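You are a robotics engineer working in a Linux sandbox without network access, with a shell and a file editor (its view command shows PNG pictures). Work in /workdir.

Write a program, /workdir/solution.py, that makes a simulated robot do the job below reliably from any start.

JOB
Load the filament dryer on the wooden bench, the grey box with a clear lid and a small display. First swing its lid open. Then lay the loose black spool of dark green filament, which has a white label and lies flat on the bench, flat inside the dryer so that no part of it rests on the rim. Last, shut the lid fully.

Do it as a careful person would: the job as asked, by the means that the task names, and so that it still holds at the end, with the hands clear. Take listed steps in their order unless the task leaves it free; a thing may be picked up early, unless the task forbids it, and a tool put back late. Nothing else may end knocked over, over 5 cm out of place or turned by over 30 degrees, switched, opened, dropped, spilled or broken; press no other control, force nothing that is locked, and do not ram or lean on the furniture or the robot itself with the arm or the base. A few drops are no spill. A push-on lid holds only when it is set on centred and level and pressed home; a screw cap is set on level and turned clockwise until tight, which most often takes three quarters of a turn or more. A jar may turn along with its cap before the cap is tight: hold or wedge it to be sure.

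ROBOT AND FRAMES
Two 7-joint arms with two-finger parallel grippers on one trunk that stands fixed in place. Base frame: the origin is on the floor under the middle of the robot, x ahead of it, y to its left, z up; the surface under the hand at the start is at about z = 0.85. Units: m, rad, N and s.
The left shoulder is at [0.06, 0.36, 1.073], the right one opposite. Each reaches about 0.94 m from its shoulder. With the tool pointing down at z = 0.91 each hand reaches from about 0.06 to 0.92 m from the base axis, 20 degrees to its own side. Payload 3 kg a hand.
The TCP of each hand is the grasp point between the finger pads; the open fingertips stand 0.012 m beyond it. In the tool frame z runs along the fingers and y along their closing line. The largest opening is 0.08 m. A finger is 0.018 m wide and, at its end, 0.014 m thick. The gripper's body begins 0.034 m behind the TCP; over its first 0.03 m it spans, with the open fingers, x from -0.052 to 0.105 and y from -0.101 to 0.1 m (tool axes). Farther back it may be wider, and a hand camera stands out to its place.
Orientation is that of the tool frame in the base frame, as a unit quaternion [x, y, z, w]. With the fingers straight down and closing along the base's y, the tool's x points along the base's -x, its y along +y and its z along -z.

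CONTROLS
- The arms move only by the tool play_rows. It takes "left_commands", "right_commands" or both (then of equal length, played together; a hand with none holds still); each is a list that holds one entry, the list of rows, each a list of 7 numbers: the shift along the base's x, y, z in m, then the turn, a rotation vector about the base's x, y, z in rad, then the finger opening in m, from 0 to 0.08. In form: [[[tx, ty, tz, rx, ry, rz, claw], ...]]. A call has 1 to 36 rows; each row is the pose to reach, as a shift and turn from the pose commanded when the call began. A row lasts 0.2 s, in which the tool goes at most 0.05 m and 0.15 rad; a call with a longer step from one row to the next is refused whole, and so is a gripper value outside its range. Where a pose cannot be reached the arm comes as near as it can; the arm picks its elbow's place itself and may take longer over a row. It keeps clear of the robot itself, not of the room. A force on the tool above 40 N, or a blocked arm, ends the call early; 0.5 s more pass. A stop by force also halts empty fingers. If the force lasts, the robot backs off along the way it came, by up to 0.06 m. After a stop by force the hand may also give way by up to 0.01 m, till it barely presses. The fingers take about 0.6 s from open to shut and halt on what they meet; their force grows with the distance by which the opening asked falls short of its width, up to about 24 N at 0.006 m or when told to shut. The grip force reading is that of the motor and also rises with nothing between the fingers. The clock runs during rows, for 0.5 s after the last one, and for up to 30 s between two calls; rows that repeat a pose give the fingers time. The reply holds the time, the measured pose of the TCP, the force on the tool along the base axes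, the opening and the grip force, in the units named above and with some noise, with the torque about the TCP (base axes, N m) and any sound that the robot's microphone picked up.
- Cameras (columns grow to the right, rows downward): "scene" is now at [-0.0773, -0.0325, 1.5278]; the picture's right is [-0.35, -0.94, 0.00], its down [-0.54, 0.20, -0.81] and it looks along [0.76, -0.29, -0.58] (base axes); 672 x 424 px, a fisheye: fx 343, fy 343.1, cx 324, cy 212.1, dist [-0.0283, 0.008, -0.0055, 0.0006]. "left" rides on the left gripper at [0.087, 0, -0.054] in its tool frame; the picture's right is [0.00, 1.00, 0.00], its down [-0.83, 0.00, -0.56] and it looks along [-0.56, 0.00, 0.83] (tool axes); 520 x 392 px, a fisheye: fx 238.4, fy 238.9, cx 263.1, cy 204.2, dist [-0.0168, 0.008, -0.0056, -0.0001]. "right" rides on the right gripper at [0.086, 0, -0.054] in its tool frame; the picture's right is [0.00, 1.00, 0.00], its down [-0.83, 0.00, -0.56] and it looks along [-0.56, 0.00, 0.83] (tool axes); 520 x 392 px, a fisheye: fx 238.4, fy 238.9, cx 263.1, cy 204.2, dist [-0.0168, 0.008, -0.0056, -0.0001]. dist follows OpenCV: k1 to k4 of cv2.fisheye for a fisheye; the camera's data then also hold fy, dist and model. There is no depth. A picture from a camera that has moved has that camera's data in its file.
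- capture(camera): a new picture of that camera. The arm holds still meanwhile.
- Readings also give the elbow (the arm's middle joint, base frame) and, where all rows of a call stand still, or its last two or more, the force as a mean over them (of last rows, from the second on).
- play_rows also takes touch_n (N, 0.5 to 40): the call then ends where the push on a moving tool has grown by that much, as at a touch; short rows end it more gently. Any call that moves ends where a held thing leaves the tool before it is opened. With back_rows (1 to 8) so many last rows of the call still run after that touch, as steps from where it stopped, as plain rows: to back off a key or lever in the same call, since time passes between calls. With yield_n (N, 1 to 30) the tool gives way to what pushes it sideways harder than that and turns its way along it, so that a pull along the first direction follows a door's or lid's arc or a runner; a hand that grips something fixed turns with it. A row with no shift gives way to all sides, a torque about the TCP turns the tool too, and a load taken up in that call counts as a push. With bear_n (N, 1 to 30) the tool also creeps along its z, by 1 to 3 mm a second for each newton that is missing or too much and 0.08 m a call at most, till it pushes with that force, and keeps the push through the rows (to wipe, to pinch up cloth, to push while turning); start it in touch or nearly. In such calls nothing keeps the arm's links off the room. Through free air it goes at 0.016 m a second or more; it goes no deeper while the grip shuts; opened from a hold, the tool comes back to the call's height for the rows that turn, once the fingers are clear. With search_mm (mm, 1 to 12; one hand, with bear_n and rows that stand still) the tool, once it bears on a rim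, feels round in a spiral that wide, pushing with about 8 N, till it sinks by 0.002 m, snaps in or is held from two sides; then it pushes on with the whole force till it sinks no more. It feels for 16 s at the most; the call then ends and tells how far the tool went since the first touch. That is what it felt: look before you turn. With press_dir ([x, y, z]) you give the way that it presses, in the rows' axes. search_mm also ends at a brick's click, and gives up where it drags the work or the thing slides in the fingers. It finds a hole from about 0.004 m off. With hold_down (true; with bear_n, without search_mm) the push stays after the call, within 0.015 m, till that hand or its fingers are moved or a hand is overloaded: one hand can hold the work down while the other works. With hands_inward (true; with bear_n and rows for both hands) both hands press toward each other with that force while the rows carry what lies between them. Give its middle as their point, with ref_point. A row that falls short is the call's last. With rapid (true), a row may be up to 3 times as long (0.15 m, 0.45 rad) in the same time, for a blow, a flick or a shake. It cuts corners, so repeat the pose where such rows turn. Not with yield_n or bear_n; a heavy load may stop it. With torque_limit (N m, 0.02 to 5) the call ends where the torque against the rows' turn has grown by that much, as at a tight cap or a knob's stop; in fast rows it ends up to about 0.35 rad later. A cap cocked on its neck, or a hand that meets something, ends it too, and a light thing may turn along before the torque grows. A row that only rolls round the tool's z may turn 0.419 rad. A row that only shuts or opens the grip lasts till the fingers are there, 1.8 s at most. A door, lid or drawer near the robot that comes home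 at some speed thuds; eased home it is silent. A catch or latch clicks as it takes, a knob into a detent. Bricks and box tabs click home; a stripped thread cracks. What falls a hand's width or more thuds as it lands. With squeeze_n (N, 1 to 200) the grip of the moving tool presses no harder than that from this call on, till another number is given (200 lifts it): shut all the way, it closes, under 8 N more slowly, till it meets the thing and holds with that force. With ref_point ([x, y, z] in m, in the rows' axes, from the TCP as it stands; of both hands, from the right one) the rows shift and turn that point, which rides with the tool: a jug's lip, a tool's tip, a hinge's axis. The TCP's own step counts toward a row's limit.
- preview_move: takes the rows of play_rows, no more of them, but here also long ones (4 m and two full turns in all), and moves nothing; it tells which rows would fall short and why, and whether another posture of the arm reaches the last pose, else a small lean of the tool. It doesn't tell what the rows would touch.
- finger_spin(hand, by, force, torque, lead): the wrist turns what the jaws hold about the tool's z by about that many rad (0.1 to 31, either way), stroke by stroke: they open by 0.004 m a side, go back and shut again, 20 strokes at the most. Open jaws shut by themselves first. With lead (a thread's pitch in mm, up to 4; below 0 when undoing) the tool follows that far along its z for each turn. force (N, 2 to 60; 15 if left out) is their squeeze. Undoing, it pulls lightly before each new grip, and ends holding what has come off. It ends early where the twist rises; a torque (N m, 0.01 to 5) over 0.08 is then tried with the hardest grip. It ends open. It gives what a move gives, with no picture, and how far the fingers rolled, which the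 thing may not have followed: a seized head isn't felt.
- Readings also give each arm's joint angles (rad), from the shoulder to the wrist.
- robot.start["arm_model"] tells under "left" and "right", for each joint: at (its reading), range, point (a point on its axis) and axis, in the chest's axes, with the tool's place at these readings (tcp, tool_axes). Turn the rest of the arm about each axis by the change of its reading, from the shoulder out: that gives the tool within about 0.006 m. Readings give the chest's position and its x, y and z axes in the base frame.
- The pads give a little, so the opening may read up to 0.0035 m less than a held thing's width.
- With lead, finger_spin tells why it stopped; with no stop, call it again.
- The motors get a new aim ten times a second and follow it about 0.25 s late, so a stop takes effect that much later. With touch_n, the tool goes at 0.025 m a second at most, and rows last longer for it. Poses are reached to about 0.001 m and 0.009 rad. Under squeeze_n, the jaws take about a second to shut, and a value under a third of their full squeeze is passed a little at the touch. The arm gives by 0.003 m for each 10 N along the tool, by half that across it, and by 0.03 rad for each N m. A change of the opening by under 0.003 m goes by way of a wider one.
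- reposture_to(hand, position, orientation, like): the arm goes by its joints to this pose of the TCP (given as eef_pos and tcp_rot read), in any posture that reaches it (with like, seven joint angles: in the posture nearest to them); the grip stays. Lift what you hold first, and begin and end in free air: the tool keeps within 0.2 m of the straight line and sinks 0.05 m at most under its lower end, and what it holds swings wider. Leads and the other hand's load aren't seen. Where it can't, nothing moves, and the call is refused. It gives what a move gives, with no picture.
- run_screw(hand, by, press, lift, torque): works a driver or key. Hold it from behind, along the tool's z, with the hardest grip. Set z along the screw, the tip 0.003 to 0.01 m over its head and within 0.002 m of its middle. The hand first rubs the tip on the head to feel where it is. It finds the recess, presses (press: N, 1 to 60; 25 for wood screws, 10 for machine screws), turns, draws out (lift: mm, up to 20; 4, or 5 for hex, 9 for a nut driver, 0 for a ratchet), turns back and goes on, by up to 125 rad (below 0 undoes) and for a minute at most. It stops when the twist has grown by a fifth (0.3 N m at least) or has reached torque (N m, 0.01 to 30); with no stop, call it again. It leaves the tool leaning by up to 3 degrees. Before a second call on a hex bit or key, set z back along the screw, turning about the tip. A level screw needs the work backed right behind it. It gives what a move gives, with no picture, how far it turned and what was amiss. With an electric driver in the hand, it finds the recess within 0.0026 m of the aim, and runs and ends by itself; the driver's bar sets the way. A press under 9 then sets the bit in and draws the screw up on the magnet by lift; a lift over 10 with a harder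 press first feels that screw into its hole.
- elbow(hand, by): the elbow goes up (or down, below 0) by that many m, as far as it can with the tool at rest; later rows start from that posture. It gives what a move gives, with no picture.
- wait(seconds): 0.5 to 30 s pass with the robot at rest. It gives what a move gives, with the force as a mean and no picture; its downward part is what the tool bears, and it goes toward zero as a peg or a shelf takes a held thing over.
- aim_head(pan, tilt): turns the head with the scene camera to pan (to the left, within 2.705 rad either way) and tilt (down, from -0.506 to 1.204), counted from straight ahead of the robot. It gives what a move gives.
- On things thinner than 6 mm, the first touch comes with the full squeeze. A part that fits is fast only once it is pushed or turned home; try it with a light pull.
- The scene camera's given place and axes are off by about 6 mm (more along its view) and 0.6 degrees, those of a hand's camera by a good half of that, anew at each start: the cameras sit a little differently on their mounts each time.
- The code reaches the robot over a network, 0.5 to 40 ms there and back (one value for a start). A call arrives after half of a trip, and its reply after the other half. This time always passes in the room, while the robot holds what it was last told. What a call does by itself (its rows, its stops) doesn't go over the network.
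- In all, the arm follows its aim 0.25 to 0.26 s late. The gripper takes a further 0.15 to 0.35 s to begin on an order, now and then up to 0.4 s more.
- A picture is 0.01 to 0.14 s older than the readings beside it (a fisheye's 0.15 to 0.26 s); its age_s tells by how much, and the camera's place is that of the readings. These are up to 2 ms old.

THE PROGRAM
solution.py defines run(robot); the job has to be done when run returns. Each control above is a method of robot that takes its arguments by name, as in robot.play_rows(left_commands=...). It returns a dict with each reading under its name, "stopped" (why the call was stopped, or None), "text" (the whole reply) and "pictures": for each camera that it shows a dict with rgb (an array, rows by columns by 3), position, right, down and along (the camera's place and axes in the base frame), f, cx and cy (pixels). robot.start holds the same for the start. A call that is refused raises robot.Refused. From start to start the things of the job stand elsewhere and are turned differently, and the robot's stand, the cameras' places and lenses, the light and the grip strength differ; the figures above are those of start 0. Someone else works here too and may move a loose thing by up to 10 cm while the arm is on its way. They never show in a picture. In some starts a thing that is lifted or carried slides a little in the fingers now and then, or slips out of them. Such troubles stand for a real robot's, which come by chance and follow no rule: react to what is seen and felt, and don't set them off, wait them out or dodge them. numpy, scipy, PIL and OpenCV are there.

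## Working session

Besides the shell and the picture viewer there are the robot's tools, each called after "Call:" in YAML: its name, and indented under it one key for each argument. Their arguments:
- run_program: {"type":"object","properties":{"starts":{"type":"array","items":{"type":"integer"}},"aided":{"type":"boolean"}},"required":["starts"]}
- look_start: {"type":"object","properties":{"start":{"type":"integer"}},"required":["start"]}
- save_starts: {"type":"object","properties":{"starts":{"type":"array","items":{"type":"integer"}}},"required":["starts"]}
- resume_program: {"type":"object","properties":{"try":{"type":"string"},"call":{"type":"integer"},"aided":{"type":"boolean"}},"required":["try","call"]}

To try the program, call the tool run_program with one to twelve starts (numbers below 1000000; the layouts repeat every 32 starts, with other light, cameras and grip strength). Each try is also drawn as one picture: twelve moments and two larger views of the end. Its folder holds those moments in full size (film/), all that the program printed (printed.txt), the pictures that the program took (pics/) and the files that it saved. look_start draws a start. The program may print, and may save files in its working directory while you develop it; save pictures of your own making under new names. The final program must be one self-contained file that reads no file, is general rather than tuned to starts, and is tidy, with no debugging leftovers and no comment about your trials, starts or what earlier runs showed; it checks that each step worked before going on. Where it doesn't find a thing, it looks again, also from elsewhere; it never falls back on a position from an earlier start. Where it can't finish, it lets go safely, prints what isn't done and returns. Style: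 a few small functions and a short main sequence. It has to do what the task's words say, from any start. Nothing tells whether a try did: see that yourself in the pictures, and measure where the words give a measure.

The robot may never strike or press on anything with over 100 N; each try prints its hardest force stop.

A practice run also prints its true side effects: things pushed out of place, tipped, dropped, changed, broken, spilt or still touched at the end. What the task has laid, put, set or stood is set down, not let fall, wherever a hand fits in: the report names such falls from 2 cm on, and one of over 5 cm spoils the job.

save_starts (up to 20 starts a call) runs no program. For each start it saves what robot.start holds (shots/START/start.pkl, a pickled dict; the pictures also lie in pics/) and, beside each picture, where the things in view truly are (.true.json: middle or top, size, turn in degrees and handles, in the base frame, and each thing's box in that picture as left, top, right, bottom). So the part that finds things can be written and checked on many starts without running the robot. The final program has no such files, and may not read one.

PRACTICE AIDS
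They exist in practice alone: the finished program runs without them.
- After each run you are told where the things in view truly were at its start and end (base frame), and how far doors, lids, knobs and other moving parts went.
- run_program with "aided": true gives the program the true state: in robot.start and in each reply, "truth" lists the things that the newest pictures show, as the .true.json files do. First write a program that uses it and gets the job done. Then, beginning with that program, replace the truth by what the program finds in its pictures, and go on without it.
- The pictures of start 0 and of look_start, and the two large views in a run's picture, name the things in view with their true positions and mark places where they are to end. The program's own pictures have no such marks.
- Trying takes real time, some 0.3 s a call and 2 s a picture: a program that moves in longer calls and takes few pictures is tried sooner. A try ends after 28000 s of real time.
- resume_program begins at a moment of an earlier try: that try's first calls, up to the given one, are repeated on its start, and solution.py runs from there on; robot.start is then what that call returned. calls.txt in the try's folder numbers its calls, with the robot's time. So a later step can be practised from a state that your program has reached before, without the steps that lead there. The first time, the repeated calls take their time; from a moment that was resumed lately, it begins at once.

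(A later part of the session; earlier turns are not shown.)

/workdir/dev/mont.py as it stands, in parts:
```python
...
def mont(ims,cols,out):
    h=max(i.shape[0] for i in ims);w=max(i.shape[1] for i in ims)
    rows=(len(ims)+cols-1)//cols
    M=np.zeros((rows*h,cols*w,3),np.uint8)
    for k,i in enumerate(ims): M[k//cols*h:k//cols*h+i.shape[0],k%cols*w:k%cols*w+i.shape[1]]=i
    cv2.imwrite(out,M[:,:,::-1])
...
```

View /workdir/dev/m1.png

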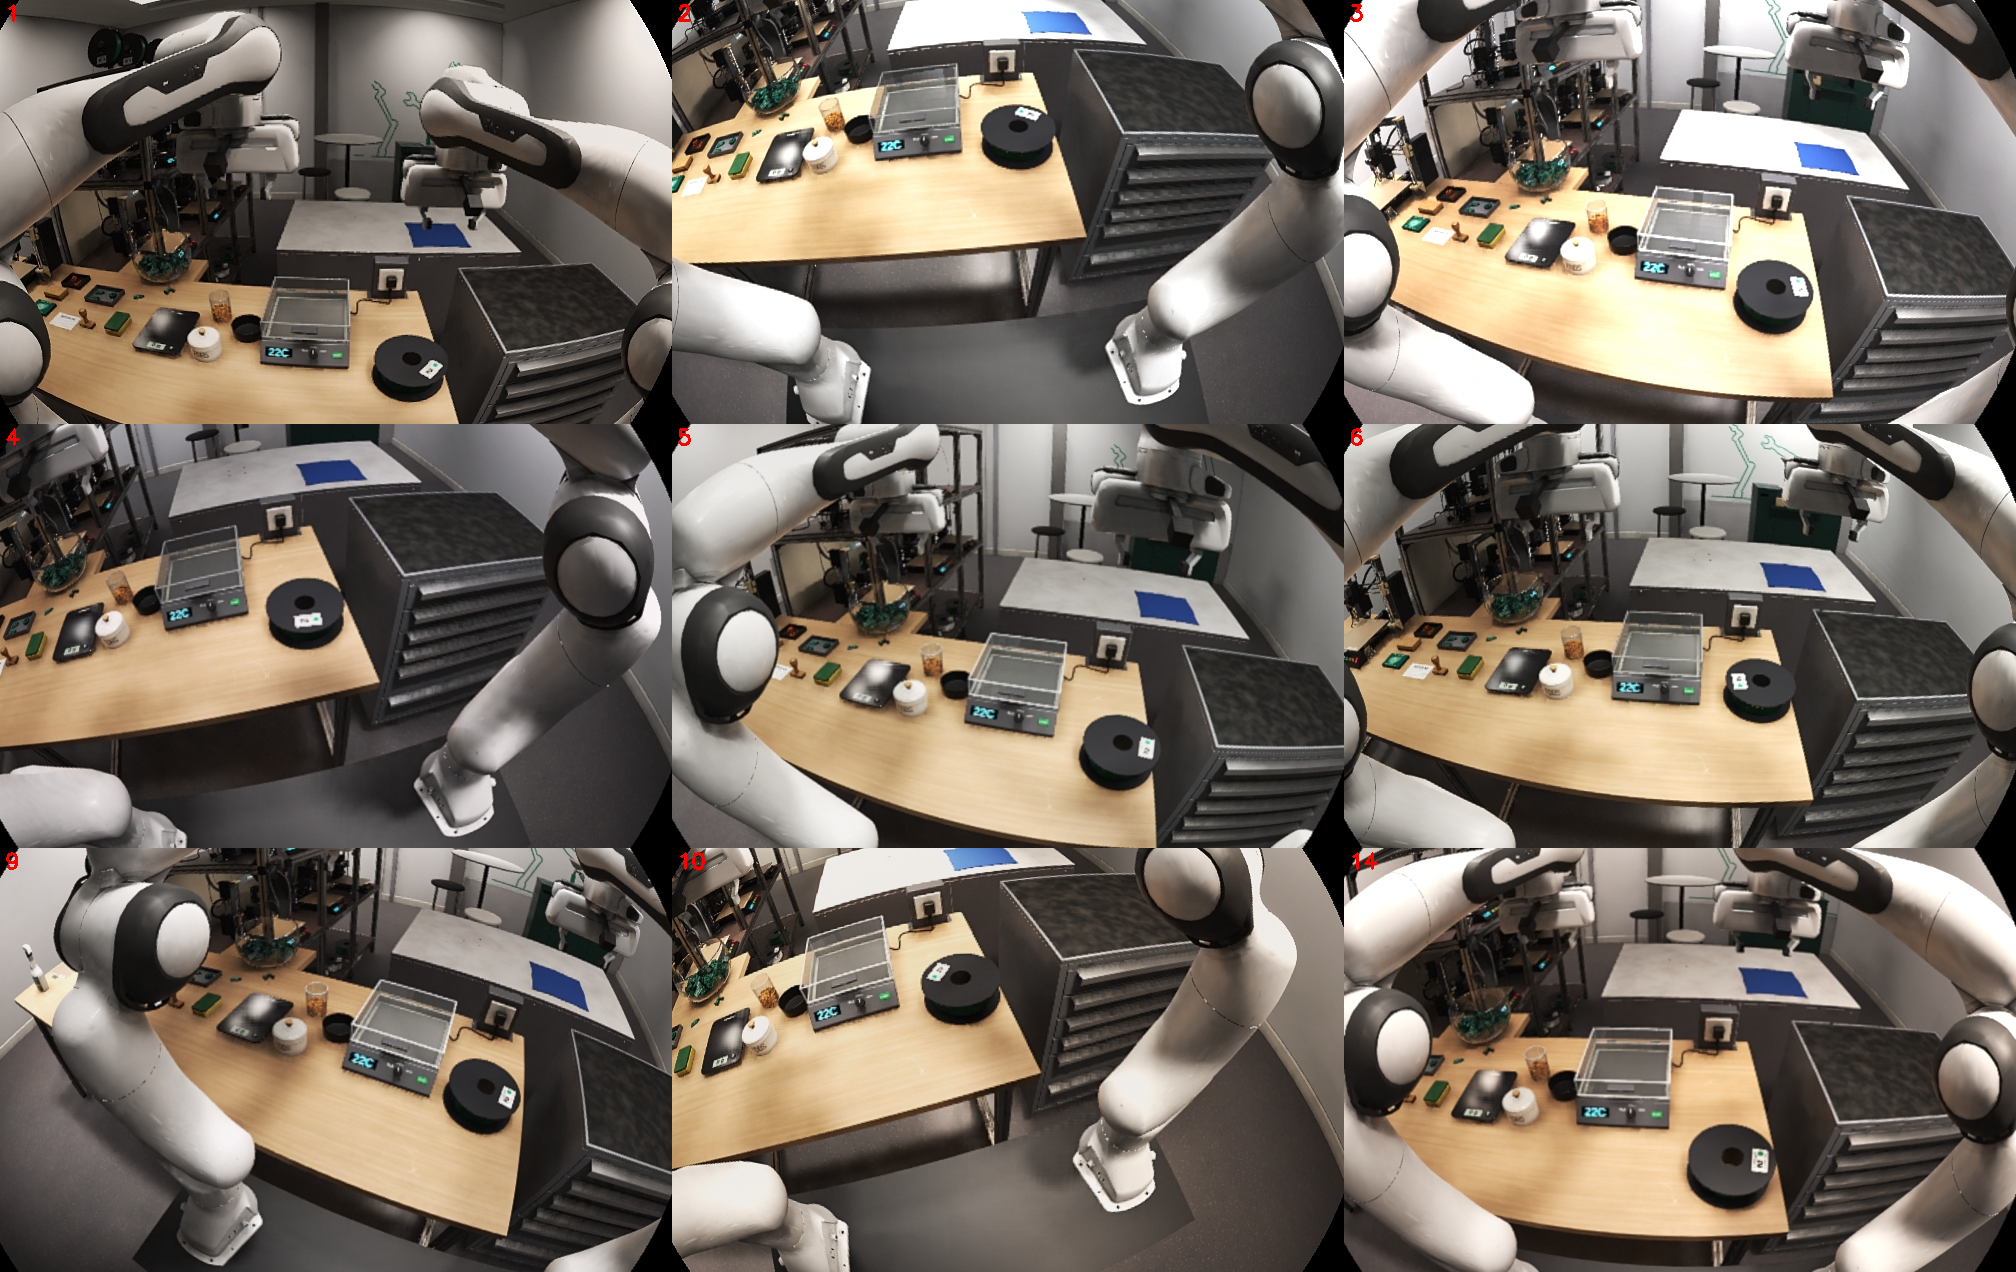

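View /workdir/dev/m2.png

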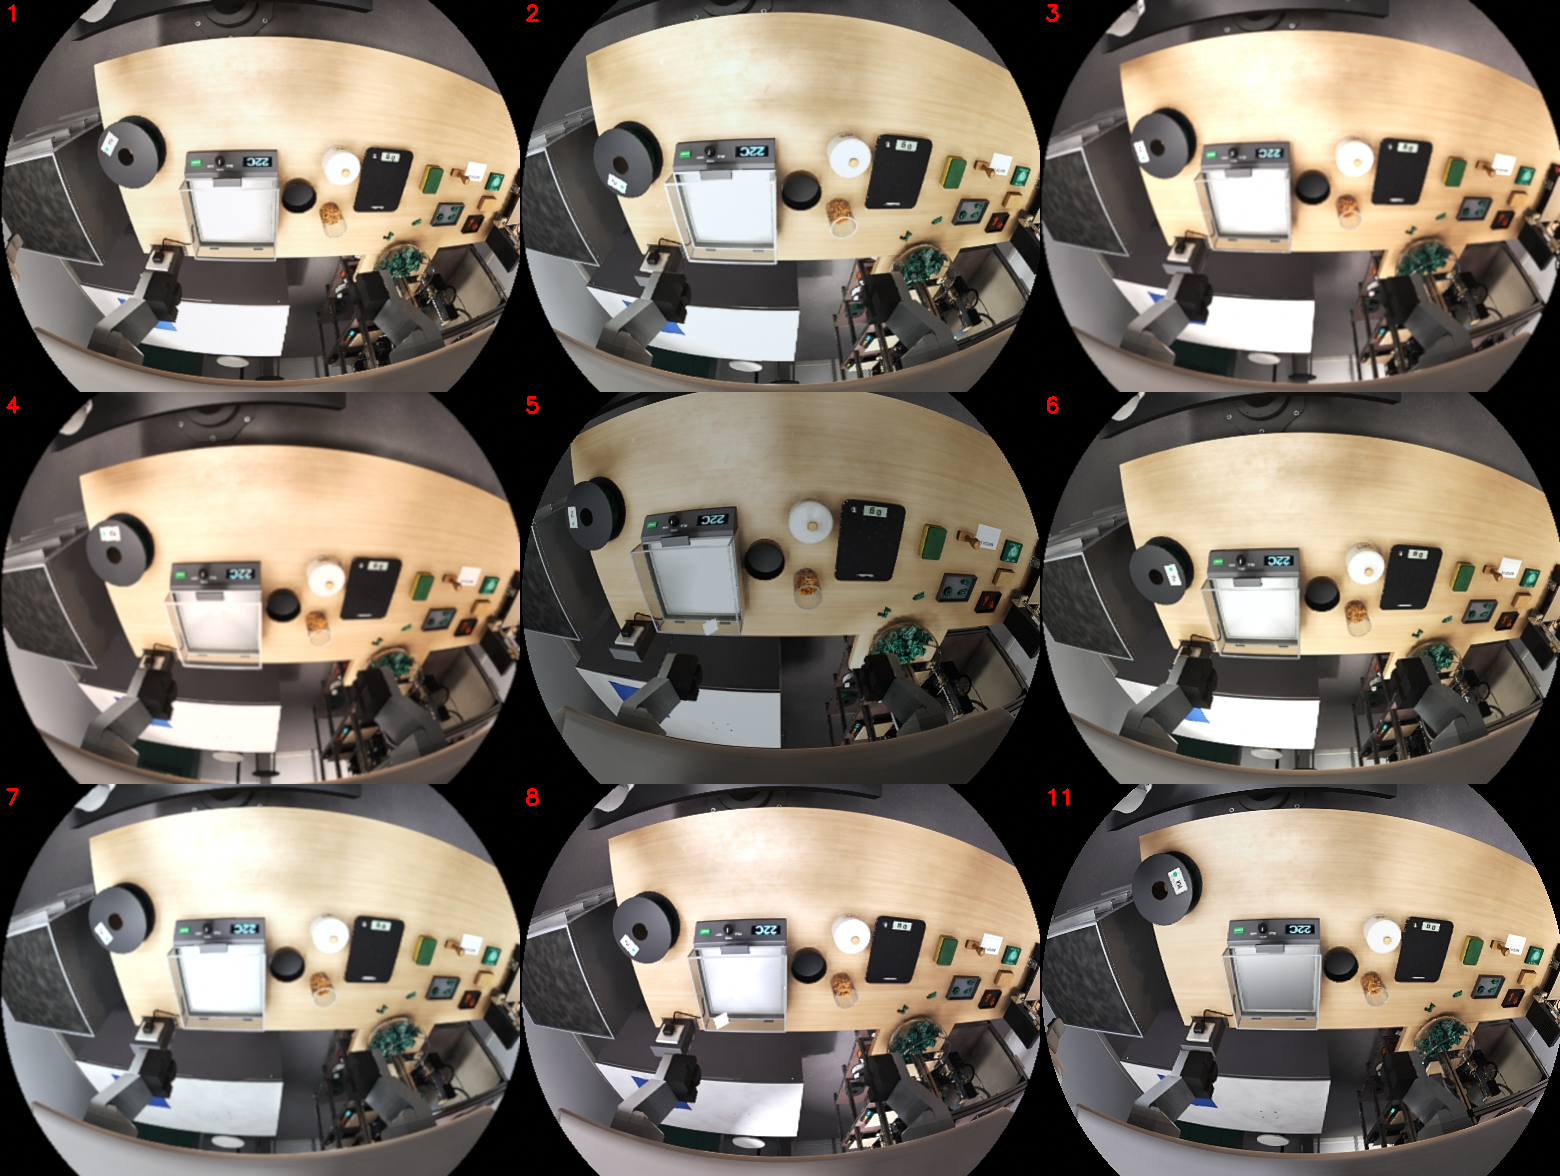

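View /workdir/dev/m.png

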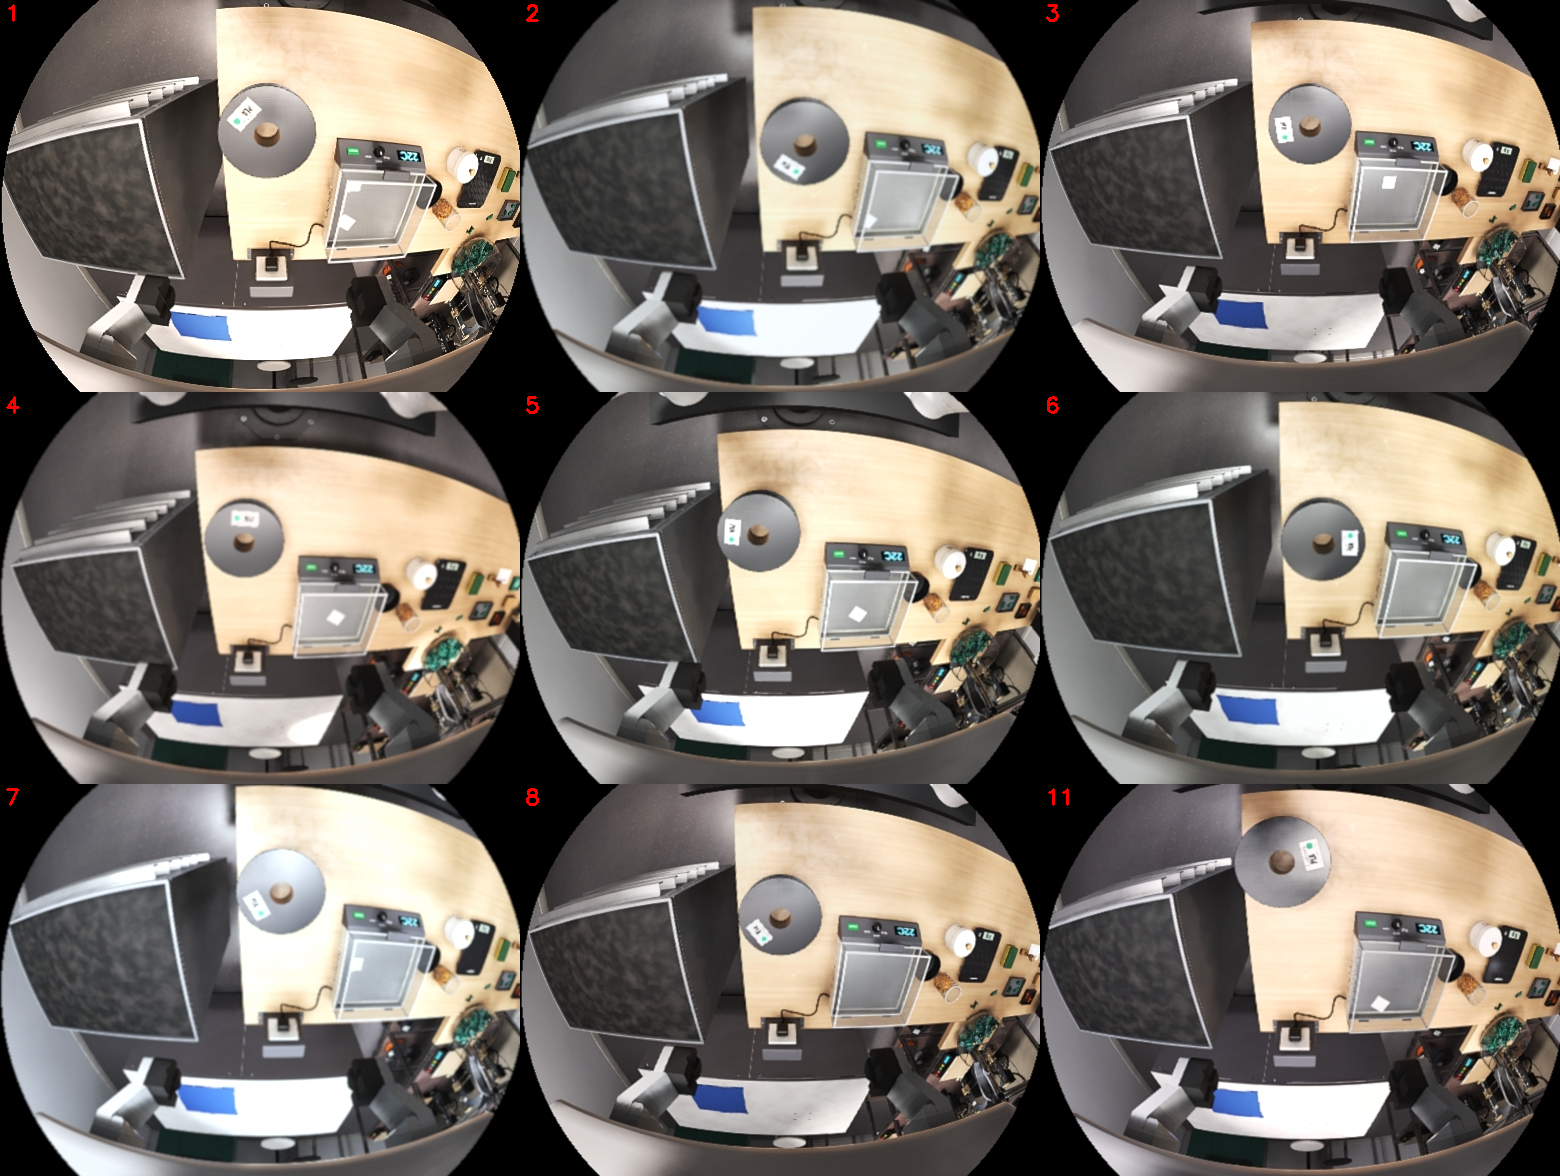

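```bash
cd /workdir; cat > dev/lib.py <<'E'
import numpy as np, cv2, pickle
from scipy.spatial.transform import Rotation as Rot
DOWN=Rot.from_quat([0,1,0,0])
def ori(yaw=0,pitch=0):
    # pitch>0: fingers point forward (along heading yaw)
    return Rot.from_euler('z',yaw,degrees=True)*Rot.from_euler('y',-pitch,degrees=True)*DOWN
class Rob:
    def __init__(s,robot):
        s.r=robot; s.last=robot.start; s.cmd={}; s.grip={}; s.n=0
        for h in('left','right'):
            s.cmd[h]=s.pose(h); s.grip[h]=min(0.08,s.last[h+'_grip_width'])
    def pose(s,h): return np.array(s.last[h+'_eef_pos']),Rot.from_quat(s.last[h+'_tcp_rot'])
    def rows(s,h,way,g,step=0.04,turn=0.12):
        p0,R0=s.cmd[h]; out=[]; p,R=p0,R0
        for q,Q in way:
            q=np.array(q,float); Q=R if Q is None else Q
            rv=(Q*R.inv()).as_rotvec()
            n=max(1,int(np.ceil(max(np.linalg.norm(q-p)/step,np.linalg.norm(rv)/turn))))
            for k in range(1,n+1): out.append((p+(q-p)*k/n,Rot.from_rotvec(rv*k/n)*R))
            p,R=q,Q
        return out
    def path(s,h,way,g=None,step=0.04,turn=0.12,hold=0,quiet=False,**kw):
        if g is not None: s.grip[h]=g
        P=s.rows(h,way,g,step,turn); P+= [P[-1]]*hold
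        while P:
            C,P=P[:36],P[36:]; p0,R0=s.cmd[h]
            rows=[[*map(float,p-p0),*map(float,(R*R0.inv()).as_rotvec()),float(s.grip[h])] for p,R in C]
            s.last=s.r.play_rows(**{h+'_commands':[rows]},**kw)
            s.cmd[h]=C[-1]
            if not quiet: s.say(h)
            if s.last['stopped']:
                s.cmd[h]=s.pose(h); break
        return s.last
    def move(s,h,p,R=None,**kw): return s.path(h,[(p,R)],**kw)
    def say(s,h):
        L=s.last; p,R=s.pose(h)
        print(f"t={L['clock']:.1f} {h} p={np.round(p,4)} err={np.round((p-s.cmd[h][0])*1000,1)} rerr={np.round(np.degrees((R*s.cmd[h][1].inv()).as_rotvec()),1)} F={L[h+'_wrist_force']} T={L[h+'_wrist_torque']} w={L[h+'_grip_width']} gf={L[h+'_finger_force']} stop={L['stopped']}", [l for l in L['text'].split('\n') if ':' not in l[:25] or 'sound' in l.lower()])
    def cap(s,cam,name=None):
        s.r.wait(seconds=0.5)
        s.last=s.r.capture(camera=cam); pic=s.last['pictures'][cam]
        if name: pickle.dump((pic,s.last.get('truth')),open(name+'.pkl','wb'))
        return pic
    def truth(s):
        t=s.last.get('truth') or []
        if isinstance(t,dict): t=t.get('things',t)
        return {x['name']:x for x in t}
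def look_pose(eye,target,roll_yaw=None):
    """tool pose so that hand camera is at eye, and looks at target"""
    d=np.array(target,float)-eye; yaw=np.degrees(np.arctan2(d[1],d[0])) if roll_yaw is None else roll_yaw
    h=d[0]*np.cos(np.radians(yaw))+d[1]*np.sin(np.radians(yaw))
    pit=np.degrees(np.arctan2(h,-d[2]))-34
    R=ori(yaw,pit); return np.array(eye)-R.apply([0.087,0,-0.054]),R
E
cat > dev/e1.py <<'E'
def run(robot):
    r=Rob(robot); print(robot.start['truth'])
    T=r.truth(); D=np.array(T['filament dryer']['top']); S=np.array(T['part-used green spool']['centre'])
    r.move('left',D+[-0.10,0,0.27],ori(0,-20)); r.cap('left','a')
    print(r.last['text'])
    r.move('left',D+[-0.20,0,0.15],ori(0,15)); r.cap('left','b')
    r.move('left',D+[-0.23,0,0.10],ori(0,30)); r.cap('left','c')
    r.move('left',[0.4,0.35,1.25],ori(0,0))
    r.move('right',S+[0.05,0,0.2],ori(0,-20)); r.cap('right','d')
    r.move('right',S+[-0.1,0,0.15],ori(0,15))
    r.move('right',S+[-0.15,0,0.03],ori(0,35)); r.cap('right','e')
    r.move('right',S+[-0.1,0,0.25],ori(0,15))
    r.move('right',D+[-0.1,-0.2,0.25],ori(90,20))
    r.move('right',D+[-0.1,-0.19,0.11],ori(90,25)); r.cap('right','f')
    r.move('right',D+[-0.1,-0.2,0.25],ori(90,20))
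E
cat dev/lib.py dev/e1.py > solution.py
```

```text
(no output)
```

Call:
run_program:
  starts: [0]
  aided: true

```text
start 0: the program ran to its end; ended at 29 s after 23 calls; force stops 0; side effects: none; picture: runs/003_start0/film.png
truly, at the start (base frame, m): dryer lid middle [0.665, 0.14, 0.952], turned to -0.0 degrees (shut 0.0, open 105.0); part-used green spool middle [0.421, -0.135, 0.883], turned 75.0 degrees; filament dryer top [0.67, 0.14, 0.89], turned -90.0 degrees; lid middle [0.52, 0.43, 0.918], turned -90.0 degrees
truly, at the end (base frame, m): dryer lid middle [0.665, 0.14, 0.952], turned to -0.0 degrees (shut 0.0, open 105.0); part-used green spool middle [0.421, -0.135, 0.883], turned 75.0 degrees; filament dryer top [0.67, 0.14, 0.89], turned -90.0 degrees; start key middle [0.512, 0.05, 0.891], slid to -0.0 (shut 0.0, open 0.003); heat dial middle [0.507, 0.115, 0.896], turned to -0.0 degrees (shut -60.0, open 60.0); filament dryer plug middle [0.838, -0.13, 0.935], turned -90.0 degrees; filament dryer middle [0.642, 0.14, 0.881], turned -90.0 degrees; lid middle [0.52, 0.43, 0.918], turned -90.0 degrees; filament dryer cord middle [0.808, -0.061, 0.86]; gift tin middle [0.52, 0.43, 0.88], turned -90.0 degrees; bench scale tare button middle [0.494, 0.535, 0.869], slid to -0.0 (shut 0.0, open 0.002); bead dish middle [0.625, 0.325, 0.871], turned -90.0 degrees
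truly, parts that move: dryer lid turns from 0 (shut) to 105 (open) degrees: -0 at the start, -0 to -0 on the way, -0 at the end; heat dial turns from -60 (shut) to 60 (open) degrees: -0 at the start, -0 to -0 on the way, -0 at the end; start key slides from 0 (shut) to 3 (open) mm: -0 at the start, -0 to -0 on the way, -0 at the end; bench scale tare button slides from 0 (shut) to 2 (open) mm: -0 at the start, -0 to -0 on the way, -0 at the end
 1.1589] err=[-0.2  2.5 -1.1] rerr=[ 0.  -0.2  0.2] F=[0.8, -0.6, -0.2] T=[-0.04, 0.02, 0.0] w=0.0798 gf=0.2 stop=None ["left joints allow a turn about the tool's z of: [4.014, -1.745]"]
taken
t=6.5 left p=[0.47   0.1416 1.0396] err=[-0.   1.6 -0.4] rerr=[-0.2  0.1 -0.1] F=[0.1, -0.3, 0.2] T=[-0.02, 0.0, 0.0] w=0.0798 gf=0.0 stop=None ["left joints allow a turn about the tool's z of: [4.887, -2.269]"]
t=8.7 left p=[0.4403 0.1409 0.9906] err=[0.3 0.9 0.6] rerr=[-0.3  0.2  0.3] F=[-0.4, 0.6, 0.4] T=[-0.07, 0.02, -0.02] w=0.0798 gf=0.1 stop=None ["left joints allow a turn about the tool's z of: [5.061, -2.269]"]
t=12.1 left p=[0.3984 0.3509 1.2493] err=[-1.6  0.9 -0.7] rerr=[-0.2 -0.3 -0.3] F=[0.3, 0.8, 1.1] T=[-0.03, 0.0, 0.0] w=0.0798 gf=0.2 stop=None ["left joints allow a turn about the tool's z of: [5.061, -3.316]"]
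t=14.0 right p=[ 0.472  -0.1338  1.0825] err=[ 1.   1.2 -0.5] rerr=[0.2 0.  0.2] F=[-0.3, 0.2, 0.2] T=[0.01, -0.04, -0.01] w=0.08 gf=0.0 stop=None ["right joints allow a turn about the tool's z of: [1.571, -4.014]"]
t=16.8 right p=[ 0.3222 -0.1362  1.0324] err=[ 1.2 -1.2 -0.6] rerr=[ 0.  -0.1 -0.3] F=[-0.3, 0.0, -0.3] T=[-0.01, 0.05, 0.07] w=0.08 gf=0.0 stop=None ["right joints allow a turn about the tool's z of: [2.094, -5.236]"]
t=19.1 right p=[ 0.2836 -0.1342  0.9393] err=[12.6  0.8 26.3] rerr=[-0.1  4.5  0.1] F=[0.4, -0.3, -0.1] T=[-0.01, 0.0, 0.03] w=0.08 gf=0.0 stop=None ['right hand out of reach, approached as far as the arm can: row 4 (row 4: joint 2, 4 at its end (1 is at the shoulder); short by 0.03 m and 0.07 rad)', "right joints allow a turn about the tool's z of: [1.745, -3.84]"]
t=22.0 right p=[ 0.332  -0.1341  1.1609] err=[11.   0.9 27.9] rerr=[0.1 4.6 0. ] F=[-0.2, 0.3, -0.3] T=[-0.03, 0.02, -0.02] w=0.08 gf=0.0 stop=None ["right joints allow a turn about the tool's z of: [2.269, -5.411]"]
t=25.4 right p=[ 0.582  -0.0578  1.167 ] err=[12.   2.2 27. ] rerr=[-4.5  0.   0.3] F=[0.7, -0.4, -0.3] T=[-0.04, 0.0, 0.02] w=0.08 gf=0.1 stop=None ["right joints allow a turn about the tool's z of: [3.142, -3.142]"]
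t=26.7 right p=[ 0.5823 -0.0477  1.0276] err=[12.3  2.3 27.6] rerr=[-4.6 -0.1 -0.2] F=[0.3, 0.6, 0.1] T=[0.0, 0.01, 0.01] w=0.08 gf=0.1 stop=None ["right joints allow a turn about the tool's z of: [3.316, -3.142]"]
t=29.1 right p=[ 0.582  -0.0578  1.1676] err=[12.   2.2 27.6] rerr=[-4.4 -0.1 -0.1] F=[0.3, 0.5, -0.7] T=[0.0, -0.02, 0.01] w=0.08 gf=0.0 stop=None ["right joints allow a turn about the tool's z of: [3.142, -3.142]"]
```

```bash
cd /workdir; ls runs/003_start0 runs/003_start0/pics; head -c 2500 runs/003_start0/printed.txt; cat > dev/show.py <<'E'
import pickle,sys,numpy as np,cv2
sys.path.insert(0,'dev'); from mont import mont
sc=float(sys.argv[1]); cols=int(sys.argv[2]); ims=[]
for f in sys.argv[3:]:
    im=pickle.load(open(f,'rb'))[0]['rgb'] if f.endswith('pkl') else cv2.imread(f)[:,:,::-1]
    ims.append(cv2.resize(im,None,fx=sc,fy=sc,interpolation=cv2.INTER_CUBIC if sc>1 else cv2.INTER_AREA))
mont(ims,cols,'dev/m.png')
E
python3 dev/show.py 1.6 2 runs/003_start0/{a,b,c,d,e,f}.pkl
```

```text
runs/003_start0:
a.pkl
b.pkl
c.pkl
calls.txt
d.pkl
e.pkl
f.pkl
film
film.png
pics
printed.txt
solution.py

runs/003_start0/pics:
000_left.json
000_left.png
000_right.json
000_right.png
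000_scene.json
000_scene.png
003_left.json
003_left.png
007_left.json
007_left.png
010_left.json
010_left.png
015_right.json
015_right.png
020_right.json
020_right.png
026_right.json
026_right.png
[{'name': 'dryer lid', 'centre': [0.665, 0.14, 0.952], 'handles': [[0.533, 0.14, 0.957]], 'moves': 'turns', 'axis': [0.0, 1.0, 0.0], 'pivot': [0.796, 0.14, 0.913], 'now': -0.0, 'shut_open': [0.0, 105.0]}, {'name': 'part-used green spool', 'centre': [0.421, -0.135, 0.883], 'size': [0.2, 0.2, 0.066], 'yaw': 75.0, 'tilt': 0, 'foot_top_z': [0.85, 0.916]}, {'name': 'filament dryer', 'top': [0.67, 0.14, 0.89], 'size': [0.23, 0.23], 'yaw': -90.0}, {'name': 'lid', 'centre': [0.52, 0.43, 0.918], 'size': [0.096, 0.096, 0.044], 'yaw': -90.0, 'tilt': 0, 'foot_top_z': [0.896, 0.94], 'handles': [[0.52, 0.43, 0.935]]}]
t=2.9 left p=[0.5698 0.1425 1.1589] err=[-0.2  2.5 -1.1] rerr=[ 0.  -0.2  0.2] F=[0.8, -0.6, -0.2] T=[-0.04, 0.02, 0.0] w=0.0798 gf=0.2 stop=None ["left joints allow a turn about the tool's z of: [4.014, -1.745]"]
taken
t=6.5 left p=[0.47   0.1416 1.0396] err=[-0.   1.6 -0.4] rerr=[-0.2  0.1 -0.1] F=[0.1, -0.3, 0.2] T=[-0.02, 0.0, 0.0] w=0.0798 gf=0.0 stop=None ["left joints allow a turn about the tool's z of: [4.887, -2.269]"]
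t=8.7 left p=[0.4403 0.1409 0.9906] err=[0.3 0.9 0.6] rerr=[-0.3  0.2  0.3] F=[-0.4, 0.6, 0.4] T=[-0.07, 0.02, -0.02] w=0.0798 gf=0.1 stop=None ["left joints allow a turn about the tool's z of: [5.061, -2.269]"]
t=12.1 left p=[0.3984 0.3509 1.2493] err=[-1.6  0.9 -0.7] rerr=[-0.2 -0.3 -0.3] F=[0.3, 0.8, 1.1] T=[-0.03, 0.0, 0.0] w=0.0798 gf=0.2 stop=None ["left joints allow a turn about the tool's z of: [5.061, -3.316]"]
t=14.0 right p=[ 0.472  -0.1338  1.0825] err=[ 1.   1.2 -0.5] rerr=[0.2 0.  0.2] F=[-0.3, 0.2, 0.2] T=[0.01, -0.04, -0.01] w=0.08 gf=0.0 stop=None ["right joints allow a turn about the tool's z of: [1.571, -4.014]"]
t=16.8 right p=[ 0.3222 -0.1362  1.0324] err=[ 1.2 -1.2 -0.6] rerr=[ 0.  -0.1 -0.3] F=[-0.3, 0.0, -0.3] T=[-0.01, 0.05, 0.07] w=0.08 gf=0.0 stop=None ["right joints allow a turn about the tool's z of: [2.094, -5.236]"]
t=19.1 right p=[ 0.2836 -0.1342  0.9393] err=[12.6  0.8 26.3] rerr=[-0.1  4.5  0.1] F=[0.4, -0.3, -0.1] T=[-0.01, 0.0, 0.03] w=0.08 gf=0.0 stop=None ['right hand out of reach, approached as far as the arm can: row 4 (row 4: joint 2, 4 at its end (1 is at the shoulder); short by 0.03 m and 0.07 rad)', "right joints allow a turn about the tool's z of: [1.745, -3.84]"]
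t=22.0 right p=[ 0.332  -0.1341  1.1609] err=[11.   0.9 27.9] rerr=[0.1 4.6 0. ] F=[-0.2, 0.3, -0.3] T=[-0.03, 0.02, -0.02] w=0.08 gf=0.0 stop=None ["right joints allow a turn about the tool's z of: [2.269, -5.411]"]
t=25.4 righ
```

View /workdir/dev/m.png

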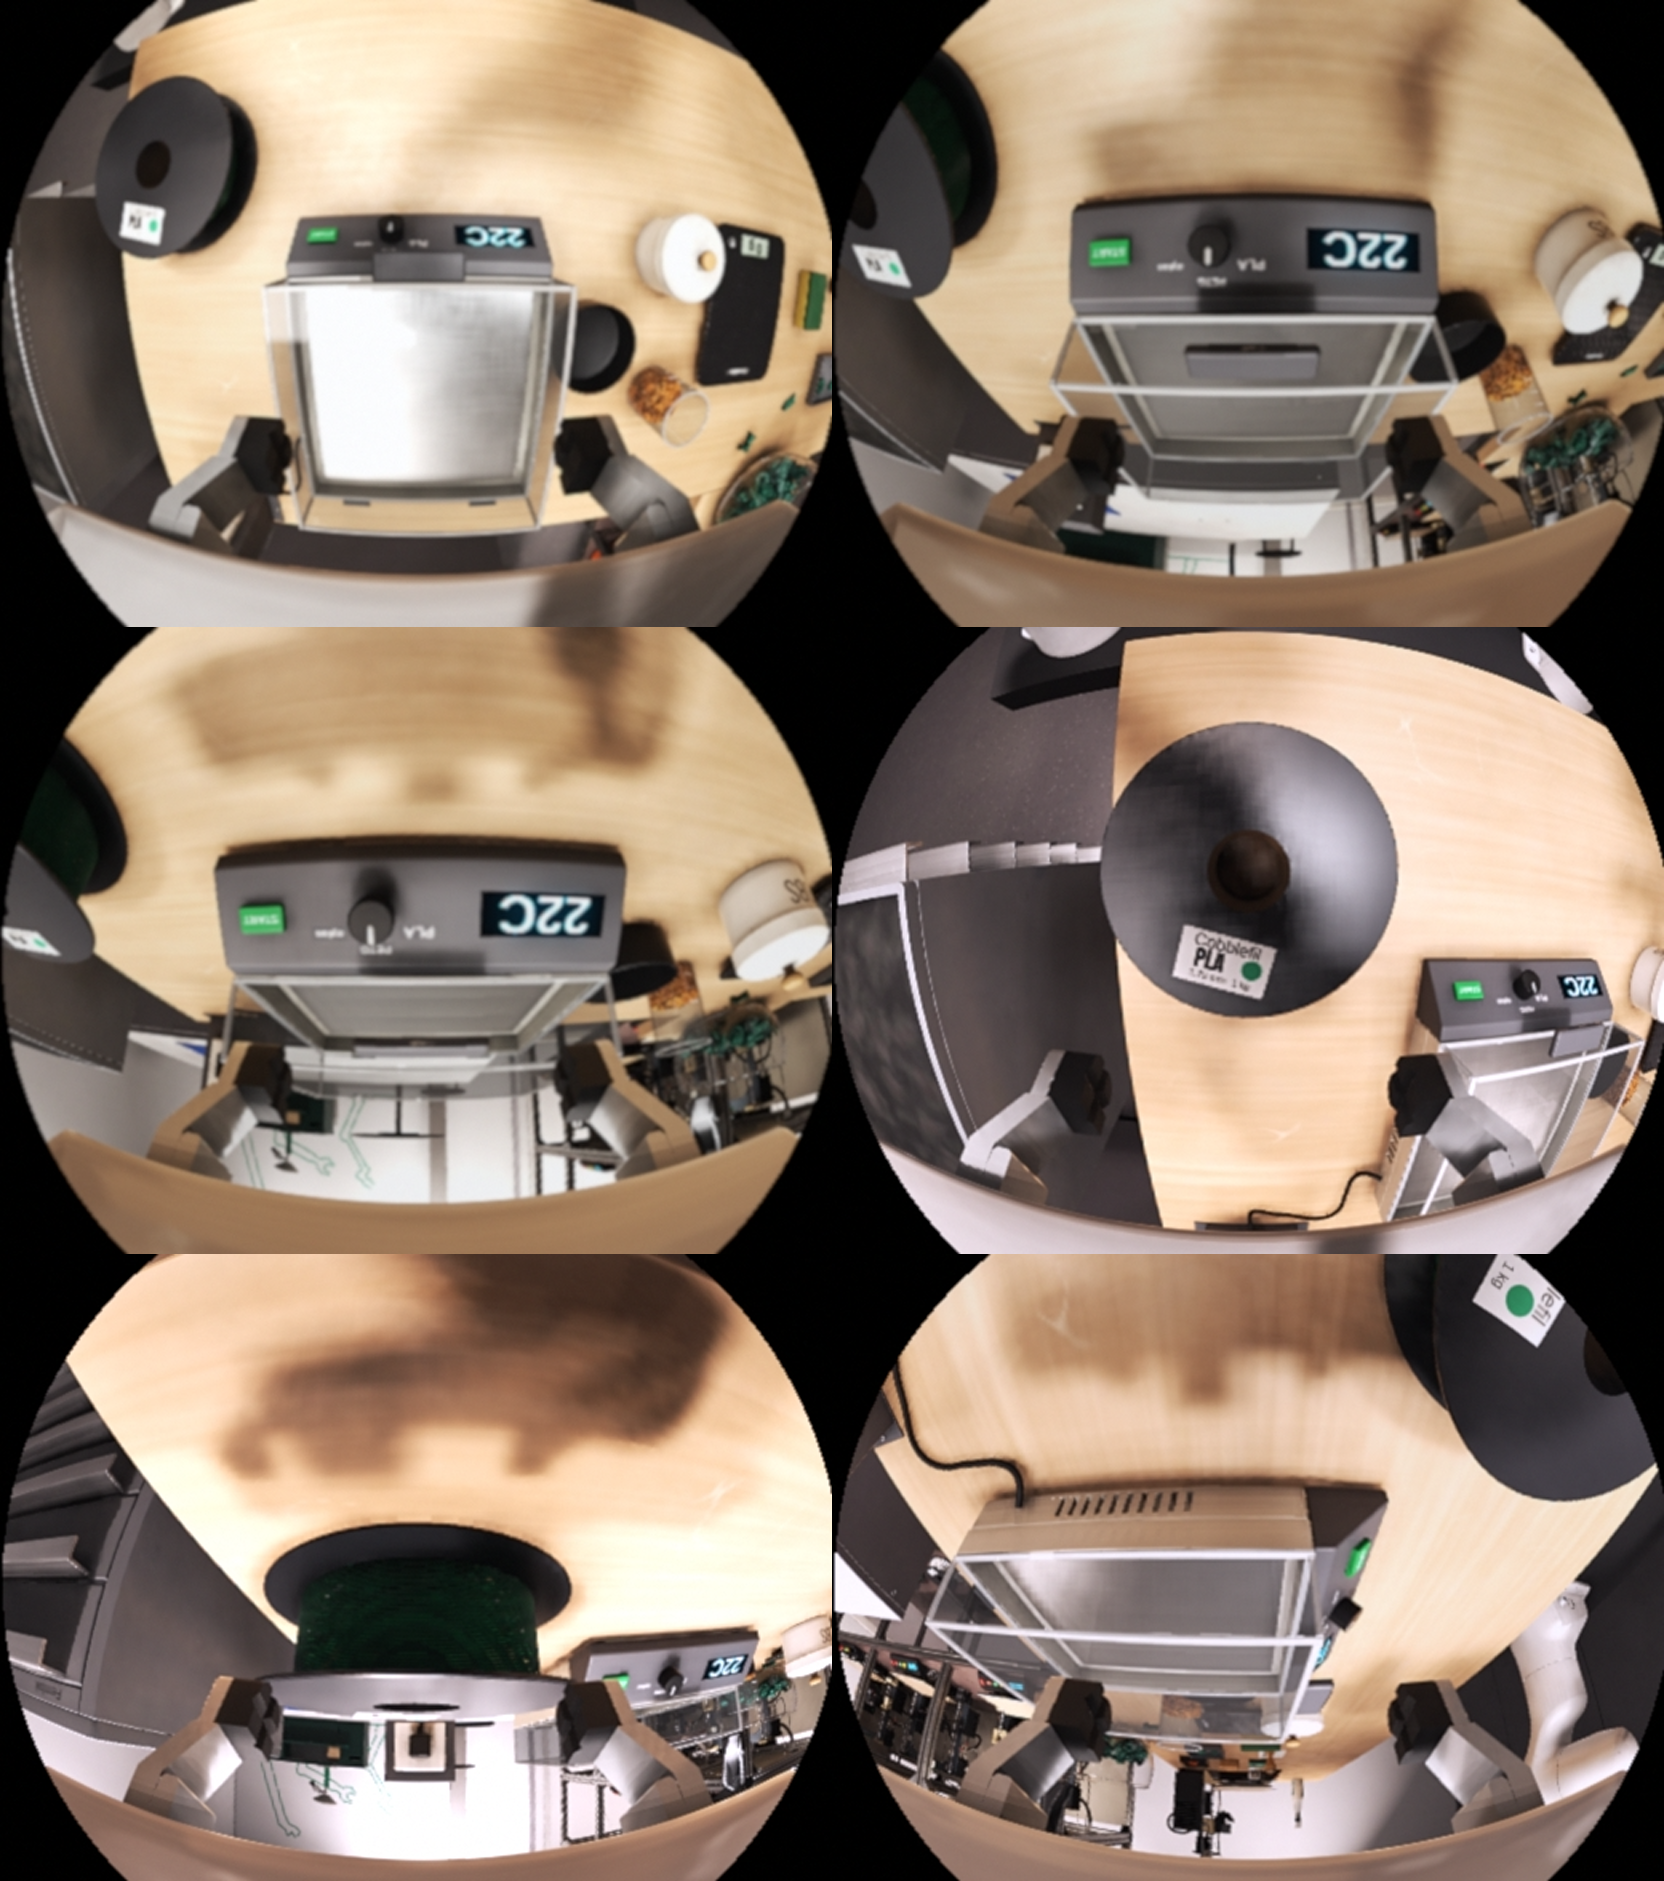

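```bash
cd /workdir; cat > dev/geo.py <<'E'
import numpy as np,cv2,pickle
def project(pic,P):
    d=np.asarray(P,float)-pic['position']
    x,y,z=d@pic['right'],d@pic['down'],d@pic['along']
    r=np.hypot(x,y)+1e-12; t=np.arctan2(r,z); k=pic['dist']
    s=t*(1+k[0]*t**2+k[1]*t**4+k[2]*t**6+k[3]*t**8)/r
    return np.stack([pic['cx']+pic['f']*x*s,pic['cy']+pic['fy']*y*s],-1)
def rays(pic,uv):
    uv=np.asarray(uv,float); a=(uv[...,0]-pic['cx'])/pic['f']; b=(uv[...,1]-pic['cy'])/pic['fy']
    td=np.hypot(a,b)+1e-12; t=td.copy(); k=pic['dist']
    for _ in range(10): t=td/(1+k[0]*t**2+k[1]*t**4+k[2]*t**6+k[3]*t**8)
    s=np.sin(t)/td
    return (a*s)[...,None]*pic['right']+(b*s)[...,None]*pic['down']+np.cos(t)[...,None]*pic['along']
def tri(obs):
    A=np.zeros((3,3));b=np.zeros(3)
    for pic,uv in obs:
        d=rays(pic,uv);M=np.eye(3)-np.outer(d,d);A+=M;b+=M@pic['position']
    p=np.linalg.solve(A,b); return p,[np.round(project(pic,p)-uv,1) for pic,uv in obs]
def plane(pic,o,ex,ey,xr,yr,res=0.0005,grid=0.01):
    xs=np.arange(*xr,res);ys=np.arange(*yr,res)
    P=np.array(o)+xs[None,:,None]*np.array(ex)+ys[:,None,None]*np.array(ey)
    uv=project(pic,P).astype(np.float32)
    im=cv2.remap(pic['rgb'],uv[...,0],uv[...,1],cv2.INTER_CUBIC)
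    if grid:
        for v in np.arange(np.ceil(xr[0]/grid),xr[1]/grid):
            c=int(round((v*grid-xr[0])/res)); cv2.line(im,(c,0),(c,14 if v%5==0 else 6),(255,0,0),1)
            if v%5==0: cv2.putText(im,f'{v*grid*1000:.0f}',(c+2,24),0,0.4,(255,0,0),1)
        for v in np.arange(np.ceil(yr[0]/grid),yr[1]/grid):
            c=int(round((v*grid-yr[0])/res)); cv2.line(im,(0,c),(14 if v%5==0 else 6,c),(255,0,0),1)
            if v%5==0: cv2.putText(im,f'{v*grid*1000:.0f}',(16,c+4),0,0.4,(255,0,0),1)
    return im
def load(f): return pickle.load(open(f,'rb'))[0]
def wire(pic,segs,sc=3,col=(255,0,0),im=None):
    if im is None: im=cv2.resize(pic['rgb'],None,fx=sc,fy=sc,interpolation=cv2.INTER_CUBIC)
    for a,b in segs:
        P=np.linspace(a,b,20); uv=(project(pic,P)+0.5)*sc-0.5
        cv2.polylines(im,[np.round(uv*16).astype(np.int32)],False,col,1,cv2.LINE_AA,4)
    return im
def box(lo,hi):
    import itertools
    C=list(itertools.product(*zip(lo,hi)))
    return [(np.array(a),np.array(b)) for a,b in itertools.combinations(C,2) if sum(x!=y for x,y in zip(a,b))==1]
E
cat > dev/t1.py <<'E'
import sys; sys.path.insert(0,'dev'); from geo import *
P={k:load(f'runs/003_start0/{k}.pkl') for k in 'abcdef'}
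off={'a':(0,0),'b':(832,0),'c':(0,627),'d':(832,627),'e':(0,1254),'f':(832,1254)}
def T(name,**o):
    p,r=tri([(P[k],(np.array(v,float)-off[k]+0.5)/1.6-0.5) for k,v in o.items()]); print(name,np.round((p-[0.67,0.14,0])*1000,1),r)
T('lid top front right',a=(264,287),b=(1053,384),d=(1473,1086),f=(1317,1641))
T('lid top front left',a=(575,286),b=(1457,382))
T('lid top back right',a=(300,527),f=(928,1624))
T('lid bot front right',b=(1078,319),c=(236,978),f=(1313,1555))
T('lid bot front left',b=(1432,319),c=(608,978))
T('tab front right',a=(376,254),b=(1186,346),d=(1556,1032))
T('tab front left',a=(465,254),b=(1319,346))
T('tab back right',a=(376,281),b=(1188,376),d=(1550,1055))
T('key',a=(322,234),b=(1109,252),c=(262,918),d=(1468,990),f=(1359,1557))
T('disp c1',a=(456,226),b=(1308,228),c=(481,892))
T('disp c2',a=(534,246),b=(1420,272),c=(605,936))
T('panel low right',a=(300,218),b=(1073,210),c=(218,860),d=(1424,962),f=(1386,1497))
T('panel low left',a=(541,218),b=(1435,208),c=(625,858))
T('panel top right',a=(287,264),b=(1070,297),c=(226,962))
E
python3 dev/t1.py
```

```text
lid top front right [-120.4 -119.2  964.5] [array([0.2, 2.9]), array([-0. ,  2.9]), array([-0.5, -4.3]), array([1.3, 0.3])]
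lid top front left [-125.4  119.9  962.7] [array([-0.5,  0.2]), array([0.6, 0. ])]
lid top back right [ 122.8 -123.1  963.1] [array([-1.,  2.]), array([ 3. , -1.6])]
lid bot front right [-121.7 -118.7  909.3] [array([-0.3, -0.6]), array([0.2, 0.3]), array([-0.4,  0.2])]
lid bot front left [-121.7  120.4  909.8] [array([ 0.4, -0. ]), array([-0.4, -0. ])]
tab front right [-146.3  -32.6  954.1] [array([-0.4, -0.2]), array([1.6, 2.8]), array([-0.9, -1.4])]
tab front left [-146.2   33.9  951. ] [array([-0.6,  0.1]), array([ 0.8, -0. ])]
tab back right [-126.1  -33.6  957.1] [array([-1.3,  0. ]), array([2.1, 1.1]), array([-0.3, -0.7])]
key [-160.4  -89.7  888.4] [array([0.6, 1.1]), array([ 0.3, -0.6]), array([-1.1, -0. ]), array([-0.9, -0.3]), array([0.5, 1.4])]
disp c1 [-168.2   32.7  878.8] [array([-1. ,  0.1]), array([ 0.2, -0.1]), array([1.5, 0. ])]
disp c2 [-152.4  105.6  896.5] [array([0.2, 0.2]), array([ 0.8, -0.9]), array([-1.3,  0.6])]
panel low right [-177.7 -121.2  859. ] [array([0.3, 1.1]), array([ 0.8, -1.8]), array([-2.1,  1.2]), array([ 0.3, -0.4]), array([-0.4,  0.1])]
panel low left [-179.2  121.7  859.2] [array([-1. ,  0.8]), array([-0. , -1.4]), array([1.9, 1.2])]
panel top right [-136.1 -120.8  904.1] [array([0.1, 0. ]), array([0.1, 0.3]), array([-0.3, -0.2])]
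```

```bash
cd /workdir; cat > dev/t2.py <<'E'
import sys; sys.path.insert(0,'dev'); from geo import *; from mont import mont
P={k:load(f'runs/003_start0/{k}.pkl') for k in 'abcdef'}
D=np.array([0.67,0.14,0])
ims=[plane(P['b'],D+[0,0,0.957],[0,1,0],[1,0,0],(-0.15,0.15),(-0.2,-0.05),0.0004),
plane(P['a'],D+[0,0,0.957],[0,1,0],[1,0,0],(-0.15,0.15),(-0.2,-0.05),0.0004),
plane(P['c'],D+[-0.123,0,0],[0,1,0],[0,0,1],(-0.15,0.15),(0.84,0.99),0.0004),
plane(P['f'],D+[0,-0.035,0],[1,0,0],[0,0,1],(-0.2,0.1),(0.84,0.99),0.0004),
plane(P['b'],D+[0,0,0.8875]+[-0.161,0,0],[0,1,0],np.array([0.042,0,0.045])/0.0616,(-0.15,0.15),(-0.075,0.075),0.0004),
plane(P['e'],[0.421,-0.135,0],[0,1,0],[0,0,1],(-0.15,0.15),(0.81,0.96),0.0004),
]
mont(ims,2,'dev/m.png')
E
python3 dev/t2.py
```

```text
(no output)
```

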